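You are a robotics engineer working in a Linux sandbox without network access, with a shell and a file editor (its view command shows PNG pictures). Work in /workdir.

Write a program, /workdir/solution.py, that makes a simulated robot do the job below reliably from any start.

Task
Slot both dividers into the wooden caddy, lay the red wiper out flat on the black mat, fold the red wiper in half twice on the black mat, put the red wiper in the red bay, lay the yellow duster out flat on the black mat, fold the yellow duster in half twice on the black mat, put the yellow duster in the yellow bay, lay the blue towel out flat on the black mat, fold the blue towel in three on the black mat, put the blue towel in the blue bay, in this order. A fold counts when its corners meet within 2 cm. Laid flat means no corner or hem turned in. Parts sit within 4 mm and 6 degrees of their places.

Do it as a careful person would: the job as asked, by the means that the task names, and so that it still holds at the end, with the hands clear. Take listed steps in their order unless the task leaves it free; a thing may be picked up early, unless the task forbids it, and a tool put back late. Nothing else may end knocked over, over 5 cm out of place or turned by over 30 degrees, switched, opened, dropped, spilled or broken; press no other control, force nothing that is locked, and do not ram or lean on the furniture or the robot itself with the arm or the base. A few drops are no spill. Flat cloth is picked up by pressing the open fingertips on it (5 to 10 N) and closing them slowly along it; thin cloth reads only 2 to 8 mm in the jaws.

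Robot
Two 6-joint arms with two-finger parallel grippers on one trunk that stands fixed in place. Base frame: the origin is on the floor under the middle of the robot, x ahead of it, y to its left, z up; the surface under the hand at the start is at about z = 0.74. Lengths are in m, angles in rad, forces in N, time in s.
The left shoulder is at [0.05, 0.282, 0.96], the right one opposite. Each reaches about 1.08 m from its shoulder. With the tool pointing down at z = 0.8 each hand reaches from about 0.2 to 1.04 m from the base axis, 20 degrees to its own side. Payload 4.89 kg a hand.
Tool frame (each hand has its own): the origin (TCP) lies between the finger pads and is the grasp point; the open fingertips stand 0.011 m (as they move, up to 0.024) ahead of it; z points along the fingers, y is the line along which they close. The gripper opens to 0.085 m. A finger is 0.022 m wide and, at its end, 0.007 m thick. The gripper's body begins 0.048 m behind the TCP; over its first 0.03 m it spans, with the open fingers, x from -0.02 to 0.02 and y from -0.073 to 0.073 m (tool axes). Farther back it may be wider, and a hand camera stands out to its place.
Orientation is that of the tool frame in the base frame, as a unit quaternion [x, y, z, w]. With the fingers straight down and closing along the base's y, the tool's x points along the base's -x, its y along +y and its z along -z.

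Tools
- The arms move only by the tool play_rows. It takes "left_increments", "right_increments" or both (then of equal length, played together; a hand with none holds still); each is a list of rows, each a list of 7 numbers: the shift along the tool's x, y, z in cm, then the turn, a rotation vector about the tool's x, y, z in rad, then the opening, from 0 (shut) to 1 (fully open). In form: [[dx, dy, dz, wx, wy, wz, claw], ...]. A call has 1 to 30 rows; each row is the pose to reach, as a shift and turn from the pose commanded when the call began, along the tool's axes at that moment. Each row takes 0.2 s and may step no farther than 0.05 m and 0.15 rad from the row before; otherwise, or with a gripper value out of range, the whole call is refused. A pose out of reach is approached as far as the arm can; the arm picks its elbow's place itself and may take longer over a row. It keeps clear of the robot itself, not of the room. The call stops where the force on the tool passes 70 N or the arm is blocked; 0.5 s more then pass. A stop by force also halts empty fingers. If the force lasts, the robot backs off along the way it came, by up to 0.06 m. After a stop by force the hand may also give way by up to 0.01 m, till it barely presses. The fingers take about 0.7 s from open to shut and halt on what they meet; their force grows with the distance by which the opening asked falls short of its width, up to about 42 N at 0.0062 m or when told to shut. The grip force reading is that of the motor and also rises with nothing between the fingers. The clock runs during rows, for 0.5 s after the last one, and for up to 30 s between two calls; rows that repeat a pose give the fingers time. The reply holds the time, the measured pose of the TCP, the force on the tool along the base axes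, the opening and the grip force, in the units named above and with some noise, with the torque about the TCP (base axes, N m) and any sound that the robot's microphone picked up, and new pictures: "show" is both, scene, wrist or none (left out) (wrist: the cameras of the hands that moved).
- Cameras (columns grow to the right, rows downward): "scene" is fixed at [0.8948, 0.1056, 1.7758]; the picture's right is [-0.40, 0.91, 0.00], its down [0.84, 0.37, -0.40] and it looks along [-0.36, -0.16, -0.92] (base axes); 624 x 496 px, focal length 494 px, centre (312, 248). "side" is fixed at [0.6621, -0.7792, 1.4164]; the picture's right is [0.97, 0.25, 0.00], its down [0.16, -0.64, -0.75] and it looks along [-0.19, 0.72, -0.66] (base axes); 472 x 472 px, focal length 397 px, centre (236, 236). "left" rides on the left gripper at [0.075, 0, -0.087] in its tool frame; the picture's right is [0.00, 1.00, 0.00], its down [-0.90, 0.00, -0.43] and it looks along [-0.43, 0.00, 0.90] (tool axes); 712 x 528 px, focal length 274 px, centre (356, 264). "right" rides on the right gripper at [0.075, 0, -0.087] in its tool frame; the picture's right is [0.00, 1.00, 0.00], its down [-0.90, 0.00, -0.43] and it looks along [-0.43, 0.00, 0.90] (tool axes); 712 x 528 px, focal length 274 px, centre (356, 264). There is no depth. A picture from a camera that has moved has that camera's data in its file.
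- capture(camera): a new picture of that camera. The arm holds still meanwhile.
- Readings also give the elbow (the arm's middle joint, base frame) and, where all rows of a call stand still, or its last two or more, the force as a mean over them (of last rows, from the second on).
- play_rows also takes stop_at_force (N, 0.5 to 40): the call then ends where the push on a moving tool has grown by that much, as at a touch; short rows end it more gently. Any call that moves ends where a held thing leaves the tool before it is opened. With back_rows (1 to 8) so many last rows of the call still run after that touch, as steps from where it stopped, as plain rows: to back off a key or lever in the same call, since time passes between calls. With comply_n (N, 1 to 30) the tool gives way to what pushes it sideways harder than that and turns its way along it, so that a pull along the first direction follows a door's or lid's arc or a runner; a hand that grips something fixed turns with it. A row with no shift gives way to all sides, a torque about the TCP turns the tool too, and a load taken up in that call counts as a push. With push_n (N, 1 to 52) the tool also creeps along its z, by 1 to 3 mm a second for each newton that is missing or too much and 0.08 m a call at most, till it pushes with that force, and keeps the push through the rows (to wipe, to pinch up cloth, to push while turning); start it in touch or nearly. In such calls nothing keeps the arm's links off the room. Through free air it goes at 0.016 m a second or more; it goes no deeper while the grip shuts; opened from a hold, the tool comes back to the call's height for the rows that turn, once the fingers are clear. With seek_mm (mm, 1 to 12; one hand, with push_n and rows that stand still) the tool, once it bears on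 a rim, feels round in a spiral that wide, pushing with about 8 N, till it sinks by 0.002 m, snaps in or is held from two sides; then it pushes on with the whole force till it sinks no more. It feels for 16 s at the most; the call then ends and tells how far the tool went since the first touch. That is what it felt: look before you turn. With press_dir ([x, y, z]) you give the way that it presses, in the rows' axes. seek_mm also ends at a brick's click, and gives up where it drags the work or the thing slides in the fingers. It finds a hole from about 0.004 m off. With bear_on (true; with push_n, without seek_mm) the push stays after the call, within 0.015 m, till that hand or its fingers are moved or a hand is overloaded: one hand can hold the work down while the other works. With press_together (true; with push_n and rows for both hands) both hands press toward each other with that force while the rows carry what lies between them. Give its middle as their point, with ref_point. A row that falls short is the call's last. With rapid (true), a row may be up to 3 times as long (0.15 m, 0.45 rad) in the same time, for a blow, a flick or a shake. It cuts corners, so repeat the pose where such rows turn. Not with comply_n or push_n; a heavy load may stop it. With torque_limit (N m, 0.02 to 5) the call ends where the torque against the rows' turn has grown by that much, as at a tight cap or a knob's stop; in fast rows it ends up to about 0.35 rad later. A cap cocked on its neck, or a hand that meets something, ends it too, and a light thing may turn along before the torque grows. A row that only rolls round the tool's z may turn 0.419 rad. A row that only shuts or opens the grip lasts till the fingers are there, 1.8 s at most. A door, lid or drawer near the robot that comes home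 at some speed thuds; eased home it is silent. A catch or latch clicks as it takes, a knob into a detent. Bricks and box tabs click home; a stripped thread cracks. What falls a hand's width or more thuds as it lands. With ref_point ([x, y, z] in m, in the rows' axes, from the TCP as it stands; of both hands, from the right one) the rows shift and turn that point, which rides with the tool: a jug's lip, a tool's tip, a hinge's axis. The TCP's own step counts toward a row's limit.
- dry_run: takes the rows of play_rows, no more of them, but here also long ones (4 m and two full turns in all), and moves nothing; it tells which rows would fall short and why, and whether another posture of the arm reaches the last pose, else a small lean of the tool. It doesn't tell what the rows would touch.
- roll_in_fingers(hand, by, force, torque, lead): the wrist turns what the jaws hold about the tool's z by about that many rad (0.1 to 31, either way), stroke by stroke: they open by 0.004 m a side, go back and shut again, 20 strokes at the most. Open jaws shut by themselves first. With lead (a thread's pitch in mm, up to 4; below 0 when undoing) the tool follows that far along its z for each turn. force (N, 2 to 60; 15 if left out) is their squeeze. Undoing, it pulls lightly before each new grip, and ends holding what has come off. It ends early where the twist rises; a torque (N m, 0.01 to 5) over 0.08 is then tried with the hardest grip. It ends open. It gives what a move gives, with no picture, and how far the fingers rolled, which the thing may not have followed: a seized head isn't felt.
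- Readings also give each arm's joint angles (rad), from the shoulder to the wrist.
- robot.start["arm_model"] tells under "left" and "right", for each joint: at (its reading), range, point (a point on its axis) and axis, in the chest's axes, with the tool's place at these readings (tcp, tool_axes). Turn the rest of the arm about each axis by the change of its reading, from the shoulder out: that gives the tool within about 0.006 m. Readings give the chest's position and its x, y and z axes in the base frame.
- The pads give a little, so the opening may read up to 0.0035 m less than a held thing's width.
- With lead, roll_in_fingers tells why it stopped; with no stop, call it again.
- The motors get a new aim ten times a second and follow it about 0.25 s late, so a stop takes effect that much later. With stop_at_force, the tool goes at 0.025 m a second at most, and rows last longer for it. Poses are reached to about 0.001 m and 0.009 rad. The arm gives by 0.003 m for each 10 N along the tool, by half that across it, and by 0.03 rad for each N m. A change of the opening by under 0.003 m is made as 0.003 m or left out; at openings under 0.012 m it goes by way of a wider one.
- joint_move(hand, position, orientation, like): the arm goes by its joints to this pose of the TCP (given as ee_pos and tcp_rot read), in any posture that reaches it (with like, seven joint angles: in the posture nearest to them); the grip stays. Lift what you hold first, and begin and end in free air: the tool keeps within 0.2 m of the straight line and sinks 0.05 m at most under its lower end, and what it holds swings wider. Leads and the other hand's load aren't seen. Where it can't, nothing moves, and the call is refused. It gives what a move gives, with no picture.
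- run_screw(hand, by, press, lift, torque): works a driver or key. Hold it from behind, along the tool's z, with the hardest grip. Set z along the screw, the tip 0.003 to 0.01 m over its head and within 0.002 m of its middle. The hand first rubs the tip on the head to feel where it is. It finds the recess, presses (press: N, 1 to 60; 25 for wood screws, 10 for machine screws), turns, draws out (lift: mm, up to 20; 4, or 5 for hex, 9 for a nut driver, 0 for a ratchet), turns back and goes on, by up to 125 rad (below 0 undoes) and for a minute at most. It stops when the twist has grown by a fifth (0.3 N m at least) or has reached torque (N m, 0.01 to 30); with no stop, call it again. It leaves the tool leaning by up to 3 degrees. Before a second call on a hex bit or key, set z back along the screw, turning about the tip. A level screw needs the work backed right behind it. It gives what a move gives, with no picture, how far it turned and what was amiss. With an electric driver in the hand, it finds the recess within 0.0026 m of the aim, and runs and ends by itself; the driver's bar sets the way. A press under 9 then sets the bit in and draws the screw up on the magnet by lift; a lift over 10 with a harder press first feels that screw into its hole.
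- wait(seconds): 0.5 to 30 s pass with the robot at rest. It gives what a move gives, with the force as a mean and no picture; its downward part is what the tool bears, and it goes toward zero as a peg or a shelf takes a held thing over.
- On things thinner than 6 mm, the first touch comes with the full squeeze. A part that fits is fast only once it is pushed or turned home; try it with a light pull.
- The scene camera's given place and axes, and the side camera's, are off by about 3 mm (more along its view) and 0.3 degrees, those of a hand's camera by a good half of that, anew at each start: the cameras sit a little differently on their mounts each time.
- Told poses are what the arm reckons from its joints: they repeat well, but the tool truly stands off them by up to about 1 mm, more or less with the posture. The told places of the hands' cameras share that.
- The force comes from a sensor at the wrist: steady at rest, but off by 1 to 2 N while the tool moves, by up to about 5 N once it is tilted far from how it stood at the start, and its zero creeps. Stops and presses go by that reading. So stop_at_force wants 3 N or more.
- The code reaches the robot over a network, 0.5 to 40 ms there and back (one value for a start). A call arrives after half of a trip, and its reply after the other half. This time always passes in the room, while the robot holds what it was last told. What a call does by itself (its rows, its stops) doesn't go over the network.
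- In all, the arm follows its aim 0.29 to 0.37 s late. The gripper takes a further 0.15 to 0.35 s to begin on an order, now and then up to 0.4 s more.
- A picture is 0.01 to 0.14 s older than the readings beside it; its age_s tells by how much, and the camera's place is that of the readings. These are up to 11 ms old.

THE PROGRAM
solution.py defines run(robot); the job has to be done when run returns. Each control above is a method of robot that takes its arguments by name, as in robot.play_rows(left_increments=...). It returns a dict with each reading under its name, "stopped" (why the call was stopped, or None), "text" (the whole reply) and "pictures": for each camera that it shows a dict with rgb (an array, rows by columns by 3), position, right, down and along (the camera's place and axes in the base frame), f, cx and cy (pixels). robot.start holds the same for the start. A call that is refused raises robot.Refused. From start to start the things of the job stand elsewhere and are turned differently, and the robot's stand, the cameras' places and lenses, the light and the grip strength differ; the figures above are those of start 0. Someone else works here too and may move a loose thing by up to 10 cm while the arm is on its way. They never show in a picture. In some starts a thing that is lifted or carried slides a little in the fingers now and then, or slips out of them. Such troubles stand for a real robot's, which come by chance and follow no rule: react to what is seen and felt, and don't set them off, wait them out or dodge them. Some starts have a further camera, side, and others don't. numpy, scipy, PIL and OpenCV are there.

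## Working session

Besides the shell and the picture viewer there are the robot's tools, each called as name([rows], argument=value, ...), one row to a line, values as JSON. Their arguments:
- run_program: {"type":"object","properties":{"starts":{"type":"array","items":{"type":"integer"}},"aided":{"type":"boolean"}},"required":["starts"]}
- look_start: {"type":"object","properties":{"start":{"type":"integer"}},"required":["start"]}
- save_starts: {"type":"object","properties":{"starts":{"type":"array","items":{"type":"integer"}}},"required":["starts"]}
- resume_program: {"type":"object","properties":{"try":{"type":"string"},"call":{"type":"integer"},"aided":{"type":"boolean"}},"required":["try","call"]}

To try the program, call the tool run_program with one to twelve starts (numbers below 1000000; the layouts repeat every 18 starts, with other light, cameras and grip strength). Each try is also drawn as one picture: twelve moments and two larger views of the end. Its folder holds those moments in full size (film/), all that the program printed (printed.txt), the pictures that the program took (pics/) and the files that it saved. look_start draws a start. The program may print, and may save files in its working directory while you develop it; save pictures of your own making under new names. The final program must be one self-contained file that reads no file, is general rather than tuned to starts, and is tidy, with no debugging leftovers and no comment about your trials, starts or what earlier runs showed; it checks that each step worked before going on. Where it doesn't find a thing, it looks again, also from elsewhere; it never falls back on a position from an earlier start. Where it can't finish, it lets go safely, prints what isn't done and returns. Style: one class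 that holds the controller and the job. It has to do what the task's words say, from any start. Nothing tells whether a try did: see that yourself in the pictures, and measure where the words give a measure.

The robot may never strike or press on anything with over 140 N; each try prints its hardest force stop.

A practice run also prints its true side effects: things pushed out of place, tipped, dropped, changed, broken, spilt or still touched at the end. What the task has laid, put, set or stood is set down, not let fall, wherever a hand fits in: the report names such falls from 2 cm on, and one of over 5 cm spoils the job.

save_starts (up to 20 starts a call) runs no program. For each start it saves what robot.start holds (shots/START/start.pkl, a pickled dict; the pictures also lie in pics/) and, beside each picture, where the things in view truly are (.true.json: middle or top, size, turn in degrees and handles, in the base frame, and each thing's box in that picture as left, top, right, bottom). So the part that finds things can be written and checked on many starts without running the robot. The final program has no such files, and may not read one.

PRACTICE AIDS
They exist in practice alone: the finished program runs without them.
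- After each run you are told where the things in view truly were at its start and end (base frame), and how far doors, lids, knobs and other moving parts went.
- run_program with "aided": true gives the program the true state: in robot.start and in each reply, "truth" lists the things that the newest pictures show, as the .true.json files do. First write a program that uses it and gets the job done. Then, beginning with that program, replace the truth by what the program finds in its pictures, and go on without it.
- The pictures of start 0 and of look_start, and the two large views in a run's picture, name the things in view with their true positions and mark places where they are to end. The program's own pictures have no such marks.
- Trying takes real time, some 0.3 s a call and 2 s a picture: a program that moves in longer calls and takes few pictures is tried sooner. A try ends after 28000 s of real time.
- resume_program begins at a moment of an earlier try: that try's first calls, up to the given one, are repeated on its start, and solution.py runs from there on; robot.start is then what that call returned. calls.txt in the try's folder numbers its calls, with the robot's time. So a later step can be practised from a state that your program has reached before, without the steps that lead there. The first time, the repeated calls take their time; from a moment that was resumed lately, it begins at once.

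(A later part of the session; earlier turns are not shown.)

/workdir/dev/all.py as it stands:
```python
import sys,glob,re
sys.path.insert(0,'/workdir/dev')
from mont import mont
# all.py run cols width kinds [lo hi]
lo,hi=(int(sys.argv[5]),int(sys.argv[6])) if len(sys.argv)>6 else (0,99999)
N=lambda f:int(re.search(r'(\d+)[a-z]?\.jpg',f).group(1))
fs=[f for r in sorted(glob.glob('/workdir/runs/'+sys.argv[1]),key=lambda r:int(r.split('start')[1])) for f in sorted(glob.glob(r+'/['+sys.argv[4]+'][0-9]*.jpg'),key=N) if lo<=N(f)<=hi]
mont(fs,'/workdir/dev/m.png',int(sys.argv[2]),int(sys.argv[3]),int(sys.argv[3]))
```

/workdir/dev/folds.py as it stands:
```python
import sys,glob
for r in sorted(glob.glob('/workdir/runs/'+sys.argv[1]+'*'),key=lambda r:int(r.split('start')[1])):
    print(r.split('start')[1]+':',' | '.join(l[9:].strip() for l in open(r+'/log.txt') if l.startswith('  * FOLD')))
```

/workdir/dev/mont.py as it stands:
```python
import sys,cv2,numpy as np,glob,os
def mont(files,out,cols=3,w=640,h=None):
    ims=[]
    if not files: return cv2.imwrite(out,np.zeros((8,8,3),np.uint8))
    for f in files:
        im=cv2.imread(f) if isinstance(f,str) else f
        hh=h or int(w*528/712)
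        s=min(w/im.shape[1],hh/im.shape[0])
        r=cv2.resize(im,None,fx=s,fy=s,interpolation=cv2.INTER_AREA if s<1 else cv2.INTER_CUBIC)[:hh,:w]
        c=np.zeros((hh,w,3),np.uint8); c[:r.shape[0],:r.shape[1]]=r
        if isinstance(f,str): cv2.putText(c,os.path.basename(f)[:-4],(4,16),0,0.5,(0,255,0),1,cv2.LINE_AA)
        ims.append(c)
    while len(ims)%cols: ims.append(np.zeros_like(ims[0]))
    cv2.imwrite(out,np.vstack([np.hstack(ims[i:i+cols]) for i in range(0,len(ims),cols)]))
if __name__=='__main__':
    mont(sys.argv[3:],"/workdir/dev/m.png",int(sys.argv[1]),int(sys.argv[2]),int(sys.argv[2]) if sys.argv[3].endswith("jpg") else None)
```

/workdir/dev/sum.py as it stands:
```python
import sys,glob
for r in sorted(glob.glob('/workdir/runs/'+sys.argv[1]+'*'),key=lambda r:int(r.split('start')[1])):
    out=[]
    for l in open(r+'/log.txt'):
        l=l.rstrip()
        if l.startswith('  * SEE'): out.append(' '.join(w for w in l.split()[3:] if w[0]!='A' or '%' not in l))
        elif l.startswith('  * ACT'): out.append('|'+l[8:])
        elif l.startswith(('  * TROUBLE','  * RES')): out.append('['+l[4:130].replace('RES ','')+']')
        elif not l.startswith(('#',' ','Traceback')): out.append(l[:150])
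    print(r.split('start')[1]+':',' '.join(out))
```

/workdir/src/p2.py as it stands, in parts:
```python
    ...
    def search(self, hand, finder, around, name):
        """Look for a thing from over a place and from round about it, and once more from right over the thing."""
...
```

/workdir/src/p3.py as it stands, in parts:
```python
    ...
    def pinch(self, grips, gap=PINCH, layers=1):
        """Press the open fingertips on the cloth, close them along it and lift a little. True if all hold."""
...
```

run_program(starts=[0,1,3,4,6,7,8,9,10,15,16,17], aided=true)

```text
start 0: the program ran to its end; ended at 251 s after 166 calls; force stops 0; side effects: wp wiper is still touched; picture: runs/078_start0/film.png
truly, at the start (base frame, m): long divider middle [0.747, -0.226, 0.772], turned -93.0 degrees; short divider middle [0.707, -0.224, 0.772], turned -93.0 degrees; red wiper middle [0.679, 0.157, 0.757], its own corners [[0.66, 0.254, 0.741], [0.626, 0.16, 0.741], [0.69, 0.133, 0.756], [0.663, 0.202, 0.76]], 22% lying open; black mat top [0.412, 0.125, 0.744], turned -90.0 degrees; red bay top [0.372, -0.155, 0.746], turned -90.0 degrees; yellow duster middle [0.84, 0.041, 0.757], its own corners [[0.856, 0.148, 0.744], [0.843, 0.069, 0.741], [0.777, -0.064, 0.741], [0.908, 0.047, 0.741]], 27% lying open; yellow bay top [0.562, -0.155, 0.746], turned -90.0 degrees; blue towel middle [0.606, 0.414, 0.757], its own corners [[0.647, 0.501, 0.741], [0.653, 0.398, 0.741], [0.601, 0.326, 0.741], [0.5, 0.364, 0.741]], 27% lying open; blue bay top [0.467, -0.31, 0.746], turned -90.0 degrees; wooden caddy middle [0.467, -0.225, 0.762], turned -90.0 degrees; divider rest middle [0.727, -0.225, 0.752], turned -93.0 degrees; red scrap tray middle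 [0.627, 0.565, 0.756], turned -90.0 degrees
truly, at the end (base frame, m): long divider middle [0.747, -0.226, 0.772], turned -93.0 degrees; short divider middle [0.707, -0.224, 0.772], turned -93.0 degrees; red wiper middle [0.416, 0.136, 0.746], its own corners [[0.545, 0.259, 0.745], [0.541, 0.007, 0.747], [0.286, 0.008, 0.749], [0.29, 0.26, 0.753]], 98% lying open; black mat top [0.412, 0.125, 0.744], turned -90.0 degrees; red bay top [0.372, -0.155, 0.746], turned -90.0 degrees; yellow duster middle [0.84, 0.041, 0.757], its own corners [[0.856, 0.148, 0.744], [0.843, 0.069, 0.741], [0.777, -0.064, 0.741], [0.908, 0.047, 0.741]], 27% lying open; yellow bay top [0.562, -0.155, 0.746], turned -90.0 degrees; blue towel middle [0.606, 0.414, 0.757], its own corners [[0.647, 0.501, 0.741], [0.653, 0.398, 0.741], [0.601, 0.326, 0.741], [0.5, 0.364, 0.741]], 27% lying open; blue bay top [0.467, -0.31, 0.746], turned -90.0 degrees; wooden caddy middle [0.467, -0.225, 0.762], turned -90.0 degrees; divider rest middle [0.727, -0.225, 0.752], turned -93.0 degrees; red scrap tray middle [0.627, 0.565, 0.756], turned -90.0 degrees

start 1: the program ran to its end; ended at 250 s after 144 calls; force stops 0; side effects: wp towel is still touched; picture: runs/078_start1/film.png
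truly, at the start (base frame, m): long divider middle [0.806, -0.235, 0.772], turned -95.0 degrees; short divider middle [0.766, -0.232, 0.772], turned -95.0 degrees; red wiper middle [0.73, -0.007, 0.757], its own corners [[0.682, 0.086, 0.741], [0.691, -0.011, 0.741], [0.792, -0.046, 0.741], [0.757, 0.059, 0.741]], 25% lying open; black mat top [0.462, 0.025, 0.744], turned -90.0 degrees; red bay top [0.422, -0.255, 0.746], turned -90.0 degrees; yellow duster middle [0.959, 0.036, 0.754], its own corners [[0.949, 0.148, 0.745], [0.959, 0.052, 0.741], [0.945, -0.09, 0.741], [1.03, 0.049, 0.741]], 26% lying open; yellow bay top [0.612, -0.255, 0.746], turned -90.0 degrees; blue towel middle [0.72, 0.284, 0.754], its own corners [[0.732, 0.382, 0.741], [0.773, 0.289, 0.741], [0.73, 0.195, 0.741], [0.595, 0.231, 0.741]], 33% lying open; blue bay top [0.517, -0.41, 0.746], turned -90.0 degrees; wooden caddy middle [0.517, -0.325, 0.762], turned -90.0 degrees; divider rest middle [0.786, -0.234, 0.752], turned -95.0 degrees
truly, at the end (base frame, m): long divider middle [0.806, -0.235, 0.772], turned -94.0 degrees; short divider middle [0.766, -0.232, 0.772], turned -95.0 degrees; red wiper middle [0.73, -0.007, 0.757], its own corners [[0.682, 0.086, 0.741], [0.691, -0.011, 0.741], [0.792, -0.046, 0.741], [0.757, 0.059, 0.741]], 25% lying open; black mat top [0.462, 0.025, 0.744], turned -90.0 degrees; red bay top [0.422, -0.255, 0.746], turned -90.0 degrees; yellow duster middle [0.616, -0.253, 0.751], its own corners [[0.56, -0.319, 0.747], [0.56, -0.275, 0.747], [0.557, -0.31, 0.755], [0.584, -0.327, 0.747]], 28% lying open; yellow bay top [0.612, -0.256, 0.746], turned -90.0 degrees; blue towel middle [0.409, -0.006, 0.75], its own corners [[0.384, -0.088, 0.751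], [0.552, -0.102, 0.763], [0.313, -0.079, 0.745], [0.363, 0.146, 0.747]], 48% lying open; blue bay top [0.517, -0.41, 0.746], turned -90.0 degrees; wooden caddy middle [0.517, -0.325, 0.762], turned -90.0 degrees

start 3: the program ran to its end; ended at 252 s after 158 calls; force stops 4, the hardest at 70 N; side effects: ip scrap was pushed out of place; picture: runs/078_start3/film.png
truly, at the start (base frame, m): long divider middle [0.759, -0.328, 0.772], turned -72.0 degrees; short divider middle [0.721, -0.34, 0.772], turned -72.0 degrees; red wiper middle [0.678, 0.01, 0.754], its own corners [[0.61, 0.095, 0.741], [0.616, 0.013, 0.741], [0.701, -0.025, 0.741], [0.677, 0.074, 0.745]], 30% lying open; black mat top [0.412, 0.025, 0.744], turned -90.0 degrees; red bay top [0.372, -0.255, 0.746], turned -90.0 degrees; yellow duster middle [0.821, 0.035, 0.753], its own corners [[0.815, 0.149, 0.743], [0.803, 0.058, 0.74], [0.768, -0.093, 0.741], [0.904, 0.06, 0.741]], 32% lying open; yellow bay top [0.562, -0.255, 0.746], turned -90.0 degrees; blue towel middle [0.629, 0.283, 0.758], its own corners [[0.653, 0.384, 0.741], [0.683, 0.272, 0.741], [0.654, 0.191, 0.741], [0.504, 0.235, 0.741]], 33% lying open; blue bay top [0.467, -0.41, 0.746], turned -90.0 degrees; wooden caddy middle [0.467, -0.325, 0.762], turned -90.0 degrees; divider rest middle [0.74, -0.334, 0.752], turned -72.0 degrees; red scrap tray middle [0.627, 0.465, 0.756], turned -90.0 degrees
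truly, at the end (base frame, m): long divider middle [0.759, -0.328, 0.772], turned -72.0 degrees; short divider middle [0.721, -0.34, 0.772], turned -72.0 degrees; red wiper middle [0.329, -0.283, 0.769], its own corners [[0.385, -0.235, 0.747], [0.428, -0.235, 0.747], [0.317, -0.206, 0.747], [0.307, -0.369, 0.747]], 33% lying open; black mat top [0.412, 0.025, 0.744], turned -90.0 degrees; red bay top [0.372, -0.256, 0.746], turned -90.0 degrees; yellow duster middle [0.821, 0.035, 0.753], its own corners [[0.815, 0.149, 0.743], [0.803, 0.058, 0.74], [0.768, -0.093, 0.741], [0.904, 0.06, 0.741]], 32% lying open; yellow bay top [0.562, -0.256, 0.746], turned -90.0 degrees; blue towel middle [0.632, 0.231, 0.757], its own corners [[0.681, 0.258, 0.741], [0.665, 0.2, 0.741], [0.649, 0.153, 0.741], [0.494, 0.239, 0.741]], 25% lying open; blue bay top [0.467, -0.411, 0.746], turned -90.0 degrees; wooden caddy middle [0.467, -0.325, 0.762], turned -90.0 degrees; divider rest middle [0.74, -0.334, 0.752], turned -72.0 degrees
trouble: stopped in row 7 (left hand): the force on the tool passed its limit at 70 N (the readings are from after the stop); the commanded pose is now the measured one
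trouble: the cloth slipped out of the hand
trouble: the cloth slipped out of the hand
trouble: stopped in row 7 (left hand): the force on the tool passed its limit at 70 N (the readings are from after the stop); the commanded pose is now the measured one
trouble: stopped in row 8 (left hand): the force on the tool passed its limit at 70 N (the readings are from after the stop); the commanded pose is now the measured one
trouble: stopped in row 8 (left hand): the force on the tool passed its limit at 70 N (the readings are from after the stop); the commanded pose is now the measured one

start 4: the program ran to its end; ended at 250 s after 134 calls; force stops 0; side effects: none; picture: runs/078_start4/film.png
truly, at the start (base frame, m): long divider middle [0.807, -0.296, 0.772], turned -84.0 degrees; short divider middle [0.767, -0.3, 0.772], turned -84.0 degrees; red wiper middle [0.713, 0.046, 0.756], its own corners [[0.658, 0.137, 0.741], [0.666, 0.048, 0.741], [0.756, 0.022, 0.741], [0.737, 0.111, 0.743]], 22% lying open; black mat top [0.462, 0.025, 0.744], turned -90.0 degrees; red bay top [0.422, -0.255, 0.746], turned -90.0 degrees; yellow duster middle [0.926, 0.032, 0.754], its own corners [[0.902, 0.147, 0.741], [0.901, 0.059, 0.741], [0.915, -0.089, 0.741], [1.004, 0.055, 0.741]], 30% lying open; yellow bay top [0.612, -0.255, 0.746], turned -90.0 degrees; blue towel middle [0.677, 0.297, 0.757], its own corners [[0.746, 0.383, 0.741], [0.731, 0.27, 0.741], [0.674, 0.212, 0.741], [0.557, 0.255, 0.741]], 30% lying open; blue bay top [0.517, -0.41, 0.746], turned -90.0 degrees; divider rest middle [0.787, -0.298, 0.752], turned -84.0 degrees; wooden caddy middle [0.517, -0.325, 0.762], turned -90.0 degrees; short stitching lock middle [0.672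, -0.64, 0.748], turned -96.0 degrees; long stitching lock middle [0.802, -0.64, 0.748], turned -87.0 degrees; long stitching lock middle [0.672, -0.69, 0.748], turned -90.0 degrees; medium stitching lock middle [0.802, -0.69, 0.748], turned -93.0 degrees
truly, at the end (base frame, m): long divider middle [0.807, -0.296, 0.772], turned -84.0 degrees; short divider middle [0.767, -0.3, 0.772], turned -84.0 degrees; red wiper middle [0.713, 0.046, 0.756], its own corners [[0.658, 0.137, 0.741], [0.666, 0.048, 0.741], [0.756, 0.022, 0.741], [0.737, 0.111, 0.743]], 22% lying open; black mat top [0.462, 0.025, 0.744], turned -90.0 degrees; red bay top [0.422, -0.255, 0.746], turned -90.0 degrees; yellow duster middle [0.463, 0.028, 0.746], its own corners [[0.59, 0.152, 0.745], [0.587, -0.096, 0.745], [0.335, -0.1, 0.747], [0.342, 0.154, 0.745]], 97% lying open; yellow bay top [0.612, -0.255, 0.746], turned -90.0 degrees; blue towel middle [0.677, 0.297, 0.757], its own corners [[0.746, 0.383, 0.741], [0.731, 0.27, 0.741], [0.674, 0.212, 0.741], [0.557, 0.255, 0.741]], 30% lying open; blue bay top [0.517, -0.41, 0.746], turned -90.0 degrees; wooden caddy middle [0.517, -0.325, 0.762], turned -90.0 degrees

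start 6: the program ran to its end; ended at 322 s after 182 calls; force stops 0; side effects: wp duster is still touched; picture: runs/078_start6/film.png
truly, at the start (base frame, m): long divider middle [0.863, -0.186, 0.772], turned -86.0 degrees; short divider middle [0.823, -0.188, 0.772], turned -86.0 degrees; red wiper middle [0.763, 0.116, 0.756], its own corners [[0.716, 0.207, 0.741], [0.713, 0.115, 0.741], [0.804, 0.081, 0.741], [0.779, 0.192, 0.741]], 25% lying open; black mat top [0.512, 0.075, 0.744], turned -90.0 degrees; red bay top [0.472, -0.205, 0.746], turned -90.0 degrees; yellow duster middle [0.978, 0.13, 0.754], its own corners [[0.94, 0.242, 0.741], [0.98, 0.147, 0.74], [0.982, 0.005, 0.741], [1.061, 0.168, 0.741]], 35% lying open; yellow bay top [0.662, -0.205, 0.746], turned -90.0 degrees; blue towel middle [0.725, 0.375, 0.756], its own corners [[0.764, 0.456, 0.741], [0.782, 0.364, 0.742], [0.708, 0.29, 0.741], [0.629, 0.365, 0.741]], 28% lying open; blue bay top [0.567, -0.36, 0.746], turned -90.0 degrees; wooden caddy middle [0.567, -0.275, 0.762], turned -90.0 degrees; red scrap tray middle [0.727, 0.515, 0.756], turned -90.0 degrees; divider rest middle [0.843, -0.187, 0.752], turned -86.0 degrees; short stitching lock middle [0.722, -0.59, 0.748], turned -96.0 degrees; long stitching lock middle [0.722, -0.64, 0.748], turned -90.0 degrees; long stitching lock middle [0.852, -0.59, 0.748], turned -87.0 degrees; blue impeller middle [0.677, 0.64, 0.758], turned -78.0 degrees
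truly, at the end (base frame, m): long divider middle [0.863, -0.186, 0.772], turned -86.0 degrees; short divider middle [0.823, -0.188, 0.772], turned -86.0 degrees; red wiper middle [0.474, -0.202, 0.751], its own corners [[0.414, -0.263, 0.75], [0.414, -0.259, 0.747], [0.415, -0.262, 0.749], [0.412, -0.257, 0.75]], 23% lying open; black mat top [0.512, 0.075, 0.744], turned -90.0 degrees; red bay top [0.472, -0.205, 0.746], turned -90.0 degrees; yellow duster middle [0.598, 0.086, 0.752], its own corners [[0.559, 0.026, 0.746], [0.481, 0.013, 0.745], [0.622, -0.022, 0.765], [0.639, 0.193, 0.765]], 31% lying open; yellow bay top [0.662, -0.205, 0.746], turned -90.0 degrees; blue towel middle [0.725, 0.375, 0.756], its own corners [[0.764, 0.456, 0.741], [0.782, 0.364, 0.742], [0.708, 0.29, 0.741], [0.629, 0.365, 0.741]], 28% lying open; blue bay top [0.567, -0.36, 0.746], turned -90.0 degrees; wooden caddy middle [0.567, -0.275, 0.762], turned -90.0 degrees; divider rest middle [0.843, -0.187, 0.752], turned -86.0 degrees; red scrap tray middle [0.727, 0.515, 0.756], turned -90.0 degrees

start 7: the program ran to its end; ended at 250 s after 131 calls; force stops 0; side effects: wp duster is still touched; picture: runs/078_start7/film.png
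truly, at the start (base frame, m): long divider middle [0.693, -0.311, 0.772], turned -100.0 degrees; short divider middle [0.654, -0.304, 0.772], turned -100.0 degrees; red wiper middle [0.625, -0.038, 0.756], its own corners [[0.586, 0.06, 0.76], [0.564, -0.022, 0.741], [0.666, -0.074, 0.741], [0.629, 0.037, 0.743]], 24% lying open; black mat top [0.362, -0.025, 0.744], turned -90.0 degrees; red bay top [0.322, -0.305, 0.746], turned -90.0 degrees; yellow duster middle [0.802, -0.02, 0.753], its own corners [[0.811, 0.097, 0.741], [0.782, 0.007, 0.74], [0.746, -0.125, 0.741], [0.829, 0.009, 0.778]], 23% lying open; yellow bay top [0.512, -0.305, 0.746], turned -90.0 degrees; blue towel middle [0.586, 0.245, 0.757], its own corners [[0.622, 0.317, 0.741], [0.583, 0.241, 0.741], [0.557, 0.151, 0.741], [0.473, 0.203, 0.741]], 27% lying open; blue bay top [0.417, -0.46, 0.746], turned -90.0 degrees; divider rest middle [0.673, -0.307, 0.752], turned -100.0 degrees; wooden caddy middle [0.417, -0.375, 0.762], turned -90.0 degrees
truly, at the end (base frame, m): long divider middle [0.693, -0.311, 0.772], turned -100.0 degrees; short divider middle [0.654, -0.304, 0.772], turned -100.0 degrees; red wiper middle [0.624, -0.038, 0.755], its own corners [[0.565, 0.053, 0.742], [0.564, -0.022, 0.741], [0.666, -0.074, 0.741], [0.629, 0.037, 0.743]], 26% lying open; black mat top [0.362, -0.025, 0.744], turned -90.0 degrees; red bay top [0.322, -0.305, 0.746], turned -90.0 degrees; yellow duster middle [0.354, -0.025, 0.746], its own corners [[0.483, -0.148, 0.745], [0.228, -0.144, 0.748], [0.23, 0.08, 0.745], [0.477, 0.054, 0.746]], 86% lying open; yellow bay top [0.512, -0.305, 0.746], turned -90.0 degrees; blue towel middle [0.586, 0.245, 0.757], its own corners [[0.622, 0.317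, 0.741], [0.583, 0.241, 0.741], [0.557, 0.151, 0.741], [0.473, 0.203, 0.741]], 27% lying open; blue bay top [0.417, -0.46, 0.746], turned -90.0 degrees; wooden caddy middle [0.417, -0.375, 0.762], turned -90.0 degrees

start 8: the program ran to its end; ended at 253 s after 160 calls; force stops 0; side effects: wp towel is still touched; picture: runs/078_start8/film.png
truly, at the start (base frame, m): long divider middle [0.869, -0.218, 0.772], turned -72.0 degrees; short divider middle [0.831, -0.231, 0.772], turned -72.0 degrees; red wiper middle [0.775, 0.136, 0.758], its own corners [[0.716, 0.223, 0.758], [0.71, 0.139, 0.742], [0.831, 0.101, 0.741], [0.793, 0.208, 0.741]], 24% lying open; black mat top [0.512, 0.125, 0.744], turned -90.0 degrees; red bay top [0.472, -0.155, 0.746], turned -90.0 degrees; yellow duster middle [0.973, 0.147, 0.753], its own corners [[0.956, 0.261, 0.741], [0.949, 0.17, 0.74], [0.94, 0.021, 0.741], [0.976, 0.175, 0.763]], 23% lying open; yellow bay top [0.662, -0.155, 0.746], turned -90.0 degrees; blue towel middle [0.685, 0.417, 0.757], its own corners [[0.704, 0.509, 0.741], [0.726, 0.397, 0.741], [0.666, 0.329, 0.741], [0.572, 0.373, 0.741]], 26% lying open; blue bay top [0.567, -0.31, 0.746], turned -90.0 degrees; long stitching lock middle [0.722, -0.59, 0.748], turned -90.0 degrees; short stitching lock middle [0.722, -0.54, 0.748], turned -96.0 degrees; medium stitching lock middle [0.722, -0.64, 0.748], turned -84.0 degrees; red scrap tray middle [0.727, 0.565, 0.756], turned -90.0 degrees
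truly, at the end (base frame, m): long divider middle [0.869, -0.218, 0.772], turned -72.0 degrees; short divider middle [0.831, -0.231, 0.772], turned -72.0 degrees; red wiper middle [0.775, 0.136, 0.758], its own corners [[0.716, 0.223, 0.758], [0.71, 0.139, 0.742], [0.831, 0.101, 0.741], [0.793, 0.208, 0.741]], 24% lying open; black mat top [0.512, 0.125, 0.744], turned -90.0 degrees; red bay top [0.472, -0.155, 0.746], turned -90.0 degrees; yellow duster middle [0.973, 0.147, 0.753], its own corners [[0.956, 0.261, 0.741], [0.949, 0.17, 0.74], [0.94, 0.021, 0.741], [0.976, 0.175, 0.763]], 23% lying open; yellow bay top [0.662, -0.155, 0.746], turned -90.0 degrees; blue towel middle [0.523, 0.115, 0.746], its own corners [[0.405, 0.021, 0.745], [0.617, 0.004, 0.745], [0.637, 0.254, 0.745], [0.387, 0.238, 0.747]], 84% lying open; blue bay top [0.567, -0.31, 0.746], turned -90.0 degrees; wooden caddy middle [0.567, -0.225, 0.762], turned -90.0 degrees

start 9: the program ran to its end; ended at 285 s after 166 calls; force stops 0; side effects: wp duster is still touched; picture: runs/078_start9/film.png
truly, at the start (base frame, m): long divider middle [0.884, -0.261, 0.772], turned -75.0 degrees; short divider middle [0.845, -0.272, 0.772], turned -75.0 degrees; red wiper middle [0.755, 0.108, 0.756], its own corners [[0.705, 0.199, 0.759], [0.694, 0.117, 0.741], [0.8, 0.088, 0.741], [0.738, 0.187, 0.745]], 21% lying open; black mat top [0.512, 0.075, 0.744], turned -90.0 degrees; red bay top [0.472, -0.205, 0.746], turned -90.0 degrees; yellow duster middle [0.954, 0.109, 0.756], its own corners [[0.992, 0.213, 0.743], [0.954, 0.131, 0.74], [0.879, 0.003, 0.741], [0.961, 0.138, 0.777]], 23% lying open; yellow bay top [0.662, -0.205, 0.746], turned -90.0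 degrees; blue towel middle [0.748, 0.371, 0.756], its own corners [[0.781, 0.459, 0.741], [0.807, 0.351, 0.742], [0.753, 0.256, 0.744], [0.641, 0.367, 0.741]], 29% lying open; blue bay top [0.567, -0.36, 0.746], turned -90.0 degrees; wooden caddy middle [0.567, -0.275, 0.762], turned -90.0 degrees; red scrap tray middle [0.727, 0.515, 0.756], turned -90.0 degrees; divider rest middle [0.864, -0.267, 0.752], turned -75.0 degrees
truly, at the end (base frame, m): long divider middle [0.884, -0.261, 0.772], turned -75.0 degrees; short divider middle [0.845, -0.272, 0.772], turned -75.0 degrees; red wiper middle [0.474, -0.205, 0.751], its own corners [[0.412, -0.261, 0.747], [0.404, -0.253, 0.749], [0.415, -0.267, 0.747], [0.416, -0.268, 0.751]], 26% lying open; black mat top [0.512, 0.075, 0.744], turned -90.0 degrees; red bay top [0.472, -0.205, 0.746], turned -90.0 degrees; yellow duster middle [0.52, 0.089, 0.747], its own corners [[0.396, -0.042, 0.745], [0.623, -0.021, 0.773], [0.64, 0.164, 0.754], [0.398, 0.21, 0.745]], 87% lying open; yellow bay top [0.662, -0.205, 0.746], turned -90.0 degrees; blue towel middle [0.748, 0.371, 0.756], its own corners [[0.781, 0.459, 0.741], [0.807, 0.351, 0.742], [0.753, 0.256, 0.744], [0.641, 0.367, 0.741]], 29% lying open; blue bay top [0.567, -0.36, 0.746], turned -90.0 degrees; wooden caddy middle [0.567, -0.275, 0.762], turned -90.0 degrees; red scrap tray middle [0.727, 0.515, 0.756], turned -90.0 degrees; divider rest middle [0.864, -0.267, 0.752], turned -75.0 degrees

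start 10: the program ran to its end; ended at 253 s after 151 calls; force stops 0; side effects: none; picture: runs/078_start10/film.png
truly, at the start (base frame, m): long divider middle [0.824, -0.187, 0.772], turned -87.0 degrees; short divider middle [0.784, -0.189, 0.772], turned -87.0 degrees; red wiper middle [0.691, 0.103, 0.755], its own corners [[0.633, 0.182, 0.741], [0.649, 0.122, 0.741], [0.756, 0.089, 0.741], [0.638, 0.173, 0.743]], 25% lying open; black mat top [0.462, 0.075, 0.744], turned -90.0 degrees; red bay top [0.422, -0.205, 0.746], turned -90.0 degrees; yellow duster middle [0.893, 0.055, 0.755], its own corners [[0.861, 0.163, 0.744], [0.881, 0.072, 0.74], [0.953, -0.043, 0.741], [0.931, 0.116, 0.741]], 30% lying open; yellow bay top [0.612, -0.205, 0.746], turned -90.0 degrees; blue towel middle [0.706, 0.364, 0.757], its own corners [[0.775, 0.449, 0.741], [0.777, 0.36, 0.741], [0.701, 0.284, 0.741], [0.582, 0.348, 0.741]], 29% lying open; blue bay top [0.517, -0.36, 0.746], turned -90.0 degrees; wooden caddy middle [0.517, -0.275, 0.762], turned -90.0 degrees; red scrap tray middle [0.677, 0.515, 0.756], turned -90.0 degrees; divider rest middle [0.804, -0.188, 0.752], turned -87.0 degrees; cracked impeller middle [0.737, 0.64, 0.758], turned -90.0 degrees; blue impeller middle [0.627, 0.64, 0.758], turned -78.0 degrees
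truly, at the end (base frame, m): long divider middle [0.824, -0.187, 0.772], turned -87.0 degrees; short divider middle [0.784, -0.189, 0.772], turned -87.0 degrees; red wiper middle [0.69, 0.103, 0.753], its own corners [[0.633, 0.183, 0.741], [0.65, 0.123, 0.741], [0.758, 0.087, 0.741], [0.631, 0.177, 0.742]], 26% lying open; black mat top [0.462, 0.075, 0.744], turned -90.0 degrees; red bay top [0.422, -0.206, 0.746], turned -90.0 degrees; yellow duster middle [0.495, 0.124, 0.746], its own corners [[0.609, -0.01, 0.745], [0.578, 0.165, 0.753], [0.389, 0.267, 0.741], [0.357, 0.016, 0.745]], 89% lying open; yellow bay top [0.612, -0.206, 0.746], turned -90.0 degrees; blue towel middle [0.706, 0.364, 0.757], its own corners [[0.775, 0.449, 0.741], [0.777, 0.36, 0.741], [0.701, 0.284, 0.741], [0.582, 0.348, 0.741]], 29% lying open; blue bay top [0.517, -0.361, 0.746], turned -90.0 degrees; wooden caddy middle [0.517, -0.275, 0.762], turned -90.0 degrees; divider rest middle [0.804, -0.188, 0.752], turned -87.0 degrees; short stitching lock middle [0.672, -0.59, 0.748], turned -96.0 degrees

start 15: the program ran to its end; ended at 317 s after 183 calls; force stops 0; side effects: wp duster is still touched; picture: runs/078_start15/film.png
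truly, at the start (base frame, m): long divider middle [0.793, -0.229, 0.772], turned -92.0 degrees; short divider middle [0.753, -0.228, 0.772], turned -92.0 degrees; red wiper middle [0.727, 0.124, 0.761], its own corners [[0.665, 0.208, 0.743], [0.676, 0.13, 0.743], [0.775, 0.105, 0.741], [0.733, 0.18, 0.76]], 20% lying open; black mat top [0.462, 0.075, 0.744], turned -90.0 degrees; red bay top [0.422, -0.205, 0.746], turned -90.0 degrees; yellow duster middle [0.897, 0.102, 0.757], its own corners [[0.878, 0.208, 0.742], [0.885, 0.116, 0.74], [0.927, -0.027, 0.744], [0.898, 0.158, 0.771]], 20% lying open; yellow bay top [0.612, -0.205, 0.746], turned -90.0 degrees; blue towel middle [0.677, 0.322, 0.755], its own corners [[0.695, 0.39, 0.742], [0.727, 0.312, 0.741], [0.661, 0.234, 0.741], [0.554, 0.298, 0.741]], 27% lying open; blue bay top [0.517, -0.36, 0.746], turned -90.0 degrees; divider rest middle [0.773, -0.229, 0.752], turned -92.0 degrees; wooden caddy middle [0.517, -0.275, 0.762], turned -90.0 degrees; short stitching lock middle [0.672, -0.59, 0.748], turned -96.0 degrees; long stitching lock middle [0.802, -0.59, 0.748], turned -87.0 degrees; red scrap tray middle [0.677, 0.515, 0.756], turned -90.0 degrees
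truly, at the end (base frame, m): long divider middle [0.793, -0.229, 0.772], turned -92.0 degrees; short divider middle [0.753, -0.228, 0.772], turned -92.0 degrees; red wiper middle [0.422, -0.206, 0.75], its own corners [[0.366, -0.278, 0.747], [0.374, -0.28, 0.748], [0.357, -0.254, 0.75], [0.373, -0.266, 0.753]], 27% lying open; black mat top [0.462, 0.075, 0.744], turned -90.0 degrees; red bay top [0.422, -0.205, 0.746], turned -90.0 degrees; yellow duster middle [0.627, -0.035, 1.092], its own corners [[0.652, -0.06, 0.932], [0.621, 0.006, 1.017], [0.603, -0.025, 1.208], [0.645, 0.013, 1.055]], 11% lying open; yellow bay top [0.612, -0.205, 0.746], turned -90.0 degrees; blue towel middle [0.677, 0.322, 0.755], its own corners [[0.695, 0.39, 0.742], [0.727, 0.312, 0.741], [0.661, 0.234, 0.741], [0.554, 0.298, 0.741]], 27% lying open; blue bay top [0.517, -0.36, 0.746], turned -90.0 degrees

start 16: the program ran to its end; ended at 295 s after 163 calls; force stops 0; side effects: wp towel is still touched; picture: runs/078_start16/film.png
truly, at the start (base frame, m): long divider middle [0.833, -0.249, 0.772], turned -85.0 degrees; short divider middle [0.793, -0.253, 0.772], turned -85.0 degrees; red wiper middle [0.713, 0.085, 0.758], its own corners [[0.685, 0.17, 0.751], [0.662, 0.088, 0.741], [0.788, 0.043, 0.741], [0.701, 0.175, 0.743]], 23% lying open; black mat top [0.462, 0.075, 0.744], turned -90.0 degrees; red bay top [0.422, -0.205, 0.746], turned -90.0 degrees; yellow duster middle [0.925, 0.059, 0.755], its own corners [[0.903, 0.165, 0.741], [0.899, 0.078, 0.74], [0.92, -0.073, 0.741], [0.989, 0.104, 0.741]], 30% lying open; yellow bay top [0.612, -0.205, 0.746], turned -90.0 degrees; blue towel middle [0.685, 0.354, 0.757], its own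 corners [[0.741, 0.423, 0.741], [0.747, 0.33, 0.741], [0.664, 0.27, 0.741], [0.565, 0.336, 0.741]], 27% lying open; blue bay top [0.517, -0.36, 0.746], turned -90.0 degrees; wooden caddy middle [0.517, -0.275, 0.762], turned -90.0 degrees; red scrap tray middle [0.677, 0.515, 0.756], turned -90.0 degrees; divider rest middle [0.813, -0.251, 0.752], turned -85.0 degrees
truly, at the end (base frame, m): long divider middle [0.833, -0.249, 0.772], turned -85.0 degrees; short divider middle [0.793, -0.253, 0.772], turned -85.0 degrees; red wiper middle [0.712, 0.084, 0.755], its own corners [[0.684, 0.169, 0.75], [0.662, 0.088, 0.741], [0.788, 0.043, 0.741], [0.704, 0.176, 0.741]], 23% lying open; black mat top [0.462, 0.075, 0.744], turned -90.0 degrees; red bay top [0.422, -0.205, 0.746], turned -90.0 degrees; yellow duster middle [0.617, -0.201, 0.751], its own corners [[0.562, -0.263, 0.747], [0.545, -0.246, 0.749], [0.569, -0.272, 0.747], [0.554, -0.253, 0.747]], 24% lying open; yellow bay top [0.612, -0.205, 0.746], turned -90.0 degrees; blue towel middle [0.468, 0.113, 0.747], its own corners [[0.593, 0.2, 0.745], [0.617, 0.008, 0.745], [0.354, -0.019, 0.759], [0.343, 0.208, 0.745]], 84% lying open; blue bay top [0.517, -0.36, 0.746], turned -90.0 degrees; wooden caddy middle [0.517, -0.275, 0.762], turned -90.0 degrees

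start 17: the program ran to its end; ended at 306 s after 177 calls; force stops 0; side effects: wp wiper is still touched; picture: runs/078_start17/film.png
truly, at the start (base frame, m): long divider middle [0.754, -0.154, 0.772], turned -110.0 degrees; short divider middle [0.717, -0.141, 0.772], turned -110.0 degrees; red wiper middle [0.683, 0.217, 0.758], its own corners [[0.639, 0.307, 0.758], [0.635, 0.213, 0.741], [0.721, 0.196, 0.741], [0.661, 0.285, 0.748]], 20% lying open; black mat top [0.412, 0.175, 0.744], turned -90.0 degrees; red bay top [0.372, -0.105, 0.746], turned -90.0 degrees; yellow duster middle [0.912, 0.21, 0.753], its own corners [[0.871, 0.312, 0.741], [0.905, 0.226, 0.74], [0.951, 0.083, 0.741], [0.953, 0.276, 0.741]], 31% lying open; yellow bay top [0.562, -0.105, 0.746], turned -90.0 degrees; blue towel middle [0.669, 0.463, 0.756], its own corners [[0.7, 0.544, 0.741], [0.724, 0.439, 0.741], [0.664, 0.376, 0.741], [0.562, 0.444, 0.743]], 25% lying open; blue bay top [0.467, -0.26, 0.746], turned -90.0 degrees; wooden caddy middle [0.467, -0.175, 0.762], turned -90.0 degrees; divider rest middle [0.735, -0.147, 0.752], turned -110.0 degrees; red scrap tray middle [0.627, 0.615, 0.756], turned -90.0 degrees; blue impeller middle [0.577, 0.74, 0.758], turned -78.0 degrees; cracked impeller middle [0.687, 0.74, 0.758], turned -90.0 degrees
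truly, at the end (base frame, m): long divider middle [0.754, -0.154, 0.772], turned -110.0 degrees; short divider middle [0.717, -0.141, 0.772], turned -110.0 degrees; red wiper middle [0.614, 0.049, 1.032], its own corners [[0.594, 0.043, 1.147], [0.628, 0.084, 0.964], [0.582, 0.056, 0.864], [0.628, 0.097, 1.008]], 11% lying open; black mat top [0.412, 0.175, 0.744], turned -90.0 degrees; red bay top [0.372, -0.106, 0.746], turned -90.0 degrees; yellow duster middle [0.912, 0.21, 0.753], its own corners [[0.871, 0.312, 0.741], [0.905, 0.226, 0.74], [0.951, 0.083, 0.741], [0.953, 0.276, 0.741]], 31% lying open; yellow bay top [0.562, -0.106, 0.746], turned -90.0 degrees; blue towel middle [0.475, -0.262, 0.753], its own corners [[0.59, -0.246, 0.747], [0.578, -0.301, 0.751], [0.344, -0.301, 0.75], [0.348, -0.23, 0.748]], 31% lying open; blue bay top [0.467, -0.261, 0.746], turned -90.0 degrees; divider rest middle [0.735, -0.147, 0.752], turned -110.0 degrees; wooden caddy middle [0.467, -0.175, 0.762], turned -90.0 degrees
```

```bash
cd /workdir; python3 dev/sum.py 078; python3 dev/folds.py 078; grep -l Traceback runs/078*/log.txt; python3 dev/all.py '078*' 7 280 f
```

```text
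0: 22% |S o4.4 |Lo180 n1.6 d180 F2 |Lo280 n1.6 d298 F2 |Sh251 n0.0 |Sh251 n0.0 |Lo338 n1.6 d344 F3 |Sh232 n2.0 d225 F2 80% |P o2.4/8.4 d173 F2 97% |s4:21 98% |s0:7
1: 26% |S o2.3 |Sh225 n1.6 d221 F0 b-103 98% |s4:11 98% |s0:8 99% [flat 96] o2.0/2.3 d232 F1 50% 50% o7.9/4.0 28% [stowed 198] 33% |S o2.9 |Sh242
3: 30% |S o3.8 |Lo281 n2.1 d265 F3 |Sh211 n1.8 d176 F2 88% |P o2.8/2.8 d174 F3 92% |W 33% |S [TROUBLE stopped in row 7 (left hand): the force on the tool passed its limit at 70 N (the readings are from after the stop); t] ! 33% |S o32.9 [TROUBLE the cloth slipped out of the hand] ! 33% |S o32.9 [TROUBLE the cloth slipped out of the hand] ! 33% |S [TROUBLE stopped in row 7 (left hand): the force on the tool passed its limit at 70 N (the readings are from after the stop); t] ! 33% |S [TROUBLE stopped in row 8 (left hand): the force on the tool passed its limit at 70 N (the readings are from after the stop); t] ! 33% |S [TROUBLE stopped in row 8 (left hand): the force on the tool passed its limit at 70 N (the readings are from after the stop); t] ! 33% |S
4: 30% |S o1.9 |Lo284 n1.6 d313 F2 |Sh236 n8.0 d219 F2 70% |P o1.9/9.0 d172 F1 84% |W |W |W |W |W |W 77% |F o2.6/2.6 d156 F2 77% |P o1.9/1.9 d184 F2 97% |s2:16
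6: 25% |S o6.5 |Sh231 n2.4 d204 F3 b76 54% |S o2.4 |Sh240 n1.6 d204 F2 b105 75% |P o2.9/2.4 d159 F1 95% |s5:17 99% [flat 170] o3.2/4.0 d234 F1 47% 47% o4.3/5.6 24% [stowed 272] 35% |S o1.9 |Sh239
7: 23% |S o2.0 |Sh189 n2.0 d167 F6 b42 55% |S o2.4 |Sh219 n2.0 d194 F0 b-168 66% |P o2.0/2.8 d144 F2 72% |P o2.4/2.4 d185 F3 97% |s2:8 98% |P o2.4/2.4 d184 F3 86% |W |W
8: 26% |S o2.9 |Sh230 n0.0 |Sh230 n0.0 |Lo325 n1.5 d316 F1 |Sh244 n2.4 d230 F2 74% |P o3.5/2.9 d157 F2 85% |s3:32 85% |s0:29 85% |s3:28 86% |s4:18 84% |s2:21 84% |s0:29 84% |P
9: 21% |S o4.0 |Lo251 n1.6 d273 F2 |Sh192 n9.6 d192 F1 97% |s3:23 99% |s4:9 100% [flat 134] o2.8/2.8 d232 F1 51% 50% o4.0/6.4 27% [stowed 233] 23% |S o1.6 |Sh237
10: 30% |S o4.5 |Lo270 n1.6 d271 F3 |Sh216 n2.4 d186 F1 50% |S o1.9 |Sh242 n1.9 d244 F2 b-16 80% |P o2.4/7.7 d160 F4 91% |W 41% |S o1.9 |Sh231
15: 20% |S o0.0 21% |S o1.6 |Sh187 n2.3 d198 F1 b-14 95% |P o2.8/2.8 d173 F1 97% |s5:16 97% |s3:11 99% |s0:9 98% |s2:9 99% [flat 165] o2.8/2.8 d233 F-0 50% 50% o3.2/4.4 27% [stowed 262] 20% |S o2.8 |Lo263 n1.2 d284 F2
16: 30% |S o2.5 |Sh216 n1.7 d190 F2 b166 95% |P o2.5/2.0 d171 F2 95% |W 97% |s0:13 98% |s5:12 100% [flat 144] o2.5/2.8 d230 F2 48% 48% o3.1/3.1 25% [stowed 245] 27% |S o2.5 |Sh226
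17: 25% |S o2.9 |Sh229 n2.3 d200 F2 b136 76% |P o2.9/3.2 d186 F2 85% |P o2.3/3.2 d186 F2 95% |s0:32 97% |s5:14 98% [flat 153] o2.9/3.2 33% 33% [stowed 220] 20% |S o3.2 |Sh199 n2.3 d165 F5 b-167 49% |S o2.3 |Sh224
0: 
1: air 01:1,2 32:0,1 | down 01:2,3 32:0,-1 h30 | Q256/129/253/126 a3 o2.0/2.3 d232 F1 01:2,3 32:0,-1 h9 | Q256/129/252/126 a3 01:2,3 32:0,-1 h8 | air -4,1 21,-25 -4,11 -14,14 | down -4,9 -1,-40 6,14 -1,16 =56 h24 | Q123/134/148/123 a11 o7.9/4.0 -4,9 -2,-40 6,14 -1,16 =56 h20 | air 9,12 15,-26 3,-2 -27,16 | down 5,12 8,-32 7,2 -20,18 =58 h32 | BAY o5.2/3.2 5,11 5,-33 8,2 -19,19 =57 h31
3: 
4: 
6: air 03:2,-1 12:-2,2 | down 03:6,2 12:4,2 h19 | Q260/117/257/121 a4 o3.2/4.0 d234 F1 03:6,2 12:4,1 h15 | Q261/117/257/118 a4 03:6,3 12:2,3 h13 | air -3,2 -3,0 2,1 4,-3 | down 3,4 -11,2 0,-1 7,-4 =19 h34 | Q115/133/125/132 a3 o4.3/5.6 3,4 -10,2 0,-2 7,-4 =18 h21 | air -12,1 8,-3 2,4 2,-2 | down 0,3 0,-1 -1,2 2,-3 =6 h32 | BAY o4.8/4.3 0,3 0,-1 -1,2 2,-3 =6 h23
7: 
8: 
9: air 01:3,-1 32:2,-1 | down 01:5,-1 32:3,-2 h30 | Q257/129/256/128 a3 o2.8/2.8 d232 F1 01:5,-1 32:2,-2 h10 | Q256/128/256/127 a3 01:5,-1 32:2,-1 h8 | air -6,3 10,-12 2,2 -6,6 | down -12,4 10,-13 4,2 -2,6 =27 h24 | Q131/123/129/132 a7 o4.0/6.4 -12,4 10,-14 4,2 -2,6 =28 h22 | air 5,-3 10,-12 -3,4 -12,10 | down 0,-1 8,-9 -2,5 -4,6 =19 h28 | BAY o4.0/9.2 0,-1 8,-9 -3,5 -4,6 =19 h23
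10: 
15: air 01:0,5 32:5,3 | down 01:1,3 32:7,4 h30 | Q257/127/259/128 a4 o2.8/2.8 d233 F-0 01:1,3 32:8,3 h12 | Q257/128/258/126 a4 01:1,2 32:8,4 h11 | air -5,4 -2,2 11,-10 -3,5 | down -10,6 -4,2 12,-10 2,2 =27 h31 | Q126/129/133/138 a9 o3.2/4.4 -11,6 -4,2 13,-10 2,2 =28 h18 | air 8,5 -4,12 7,-16 -11,-2 | down 2,8 -6,10 10,-16 -6,-2 =31 h29 | BAY o3.2/3.7 2,8 -6,10 10,-16 -6,-4 =31 h21
16: air 03:2,-2 12:0,3 | down 03:0,-1 12:-4,1 h19 | Q253/114/251/115 a3 o2.5/2.8 d230 F2 03:0,-1 12:-3,0 h15 | Q253/114/251/115 a4 03:0,-1 12:-3,0 h14 | air -4,4 11,-8 -3,7 -3,-3 | down -4,4 12,-10 0,7 -6,-2 =21 h31 | Q108/128/130/140 a11 o3.1/3.1 -5,4 12,-10 -1,7 -7,-2 =22 h16 | air 0,5 9,-10 -21,14 13,-10 | down -5,5 12,-12 -13,12 5,-6 =35 h38 | BAY o2.8/2.8 -4,4 12,-12 -12,14 4,-6 =35 h33
17: down -12,135 51,124 13,-136 -51,-123 h35 | Q276/72/282/94 a12 o2.9/3.2 -11,137 51,124 13,-136 -53,-124 h27 | Q280/71/279/94 a10 -14,137 50,126 16,-137 -54,-126 h26 | air -84,-27 -96,25 88,35 92,-32 | down -112,-24 -108,30 112,33 108,-38 h38 | BAY o4.9 -125,-24 -113,32 121,32 117,-40 h34
```

View /workdir/dev/m.png

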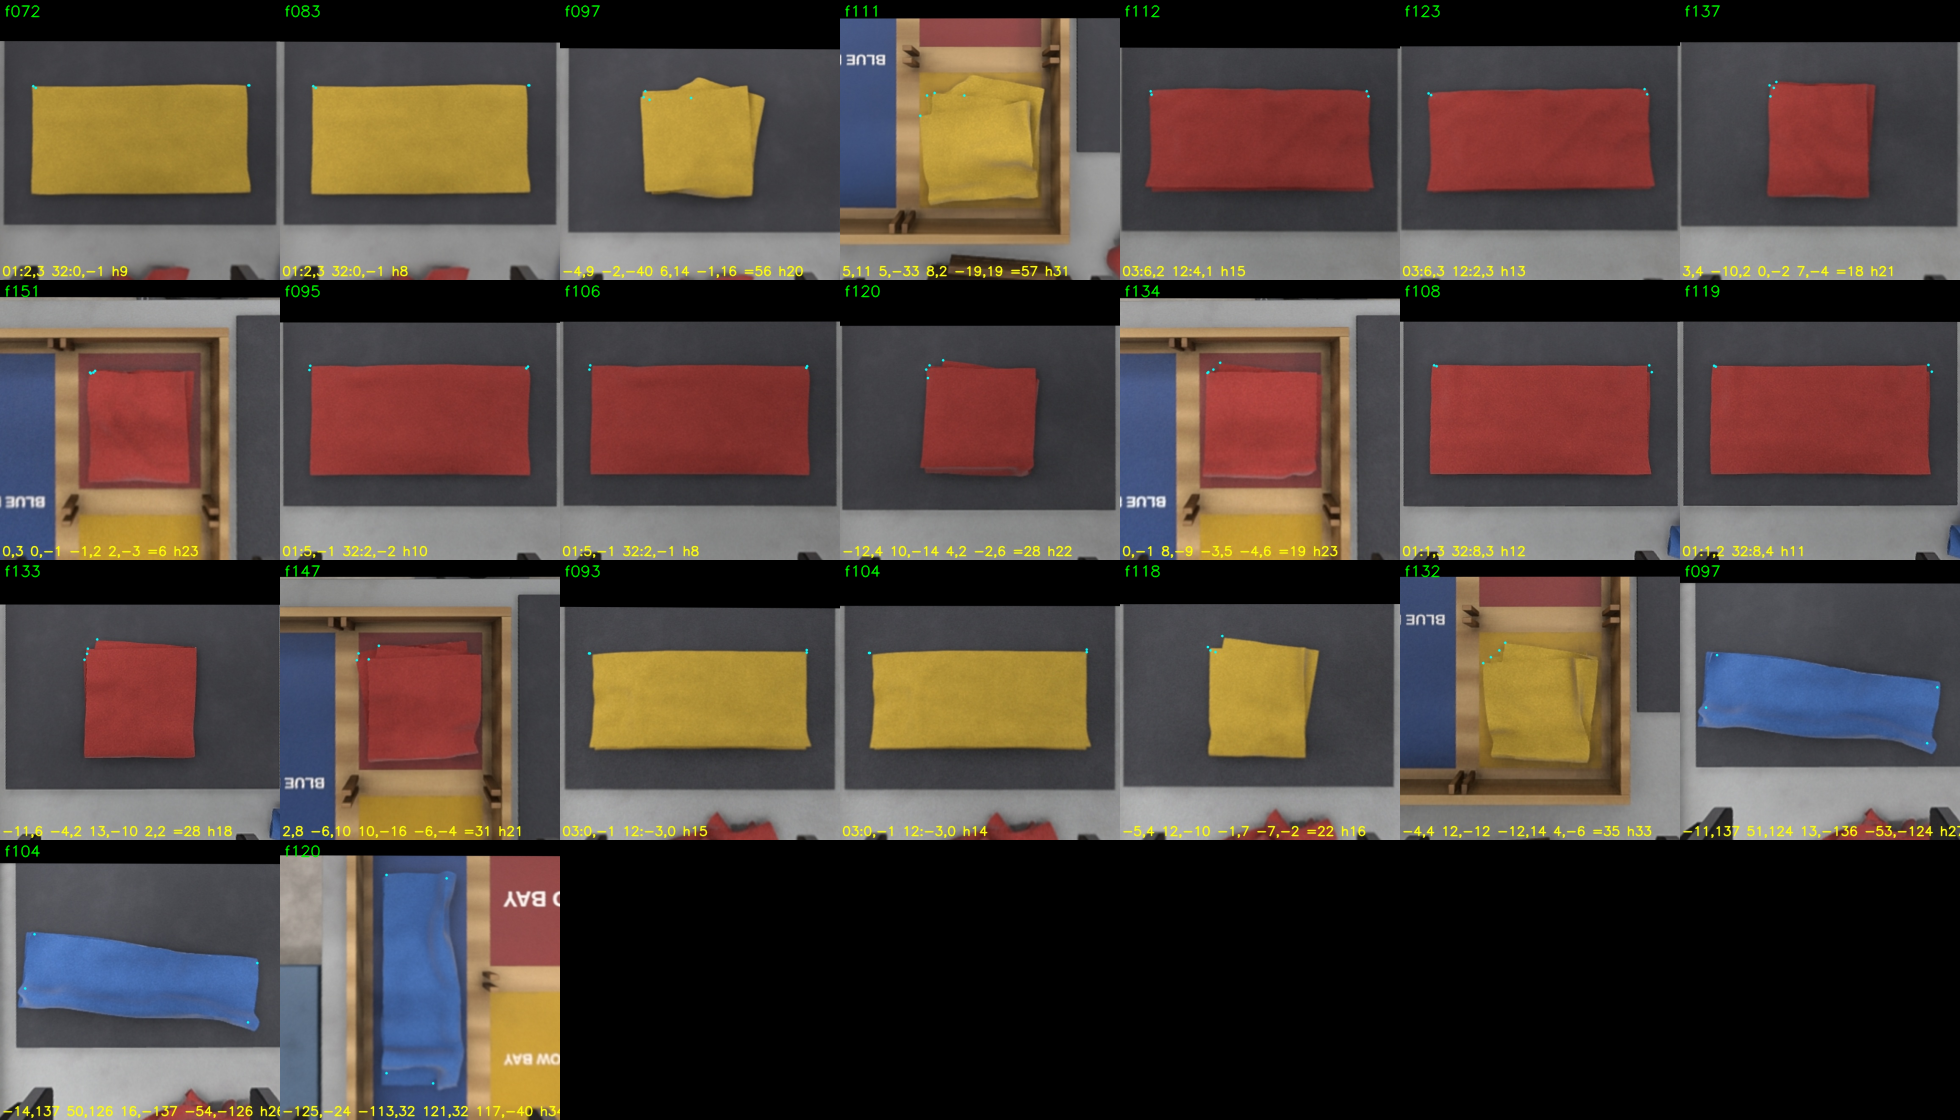

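```bash
cd /workdir
for k in 3 10; do echo == $k; grep -A11 "ACT W" runs/078_start$k/log.txt | cut -c1-190 | tail -8; done; python3 - <<'E'
import sys,glob,re
sys.path.insert(0,'dev')
from mont import mont
N=lambda f:int(re.search(r'(\d+)[a-z]?\.jpg',f).group(1))
fs=[f for k,n in ((3,4),(4,9),(7,9),(8,3),(10,5),(15,4),(16,4),(17,4),(6,4)) for f in sorted(glob.glob(f'runs/078_start{k}/v*.jpg'),key=N)[1:n]]
import cv2
print(len(fs)); mont([cv2.imread(f)[110:550,110:550] for f in fs],'dev/m.png',8,245,245)
E
```

```text
== 3
#82 127.6  | L [0.4943,0.1125,0.7697] F[-0.1,-0.4,0.1] o39.9
#83 129.3 {'push_n': 4} | L [0.4944,0.1124,0.7673] F[0.2,0.6,3.9] o39.9
#84 130.9  | R [0.3436,-0.0199,0.7755] F[0.1,0.8,0.4] o2.4
#85 133.9 {'stop_at_force': 5} | R [0.3121,-0.0468,0.7727] F[1.2,1.9,0.7] o2.4 STOP stopped in row 5 (right hand): the force on the tool changed by as much as was asked; the commanded pose n
#86 135.9  | L [0.4901,0.1081,0.8846] F[-11.6,-11.6,0.4] o40.3 | R [0.3158,-0.1246,0.8871] F[12.8,13.0,0.3] o34.7
#87 138.8 {'rapid': True} | L [0.4153,0.0289,1.0607] F[0.6,0.3,0.4] o85.1 | R [0.4375,-0.3579,1.012] F[0.4,0.5,0.0] o85.1
#88 138.8 capture{'camera': 'left'}
#89 141.6 {'rapid': True} | L [0.6389,0.4793,0.9987] F[0.6,0.4,0.5] o85.1 | R [0.4413,-0.355,1.0136] F[0.5,0.5,0.8] o85.1
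== 10
#112 181.3  | L [0.5369,0.1455,0.7687] F[-0.1,-0.7,0.2] o40.0
#113 182.9 {'push_n': 4} | L [0.5373,0.1455,0.7674] F[-0.4,-0.5,4.7] o40.3
#114 184.6  | R [0.3754,0.0179,0.7761] F[1.2,0.2,-0.6] o2.9
#115 187.9 {'stop_at_force': 5} | R [0.3343,-0.0152,0.7733] F[2.7,2.6,-1.4] o2.9 STOP stopped in row 5 (right hand): the force on the tool changed by as much as was asked; the commanded pose
#116 189.9  | L [0.5324,0.1399,0.8845] F[-11.9,-15.6,1.2] o40.8 | R [0.3377,-0.0918,0.8871] F[13.1,16.5,-1.5] o34.4
#117 192.7 {'rapid': True} | L [0.4669,0.0808,1.0604] F[0.0,-0.9,0.3] o85.1 | R [0.4877,-0.3086,1.0116] F[-0.2,0.4,-0.8] o84.8
#118 192.7 capture{'camera': 'left'}
#119 194.4 {'rapid': True} | L [0.3792,-0.0592,1.0008] F[0.0,-0.3,0.0] o85.1 | R [0.4918,-0.3041,1.0134] F[1.1,1.0,-0.9] o84.8
32
```

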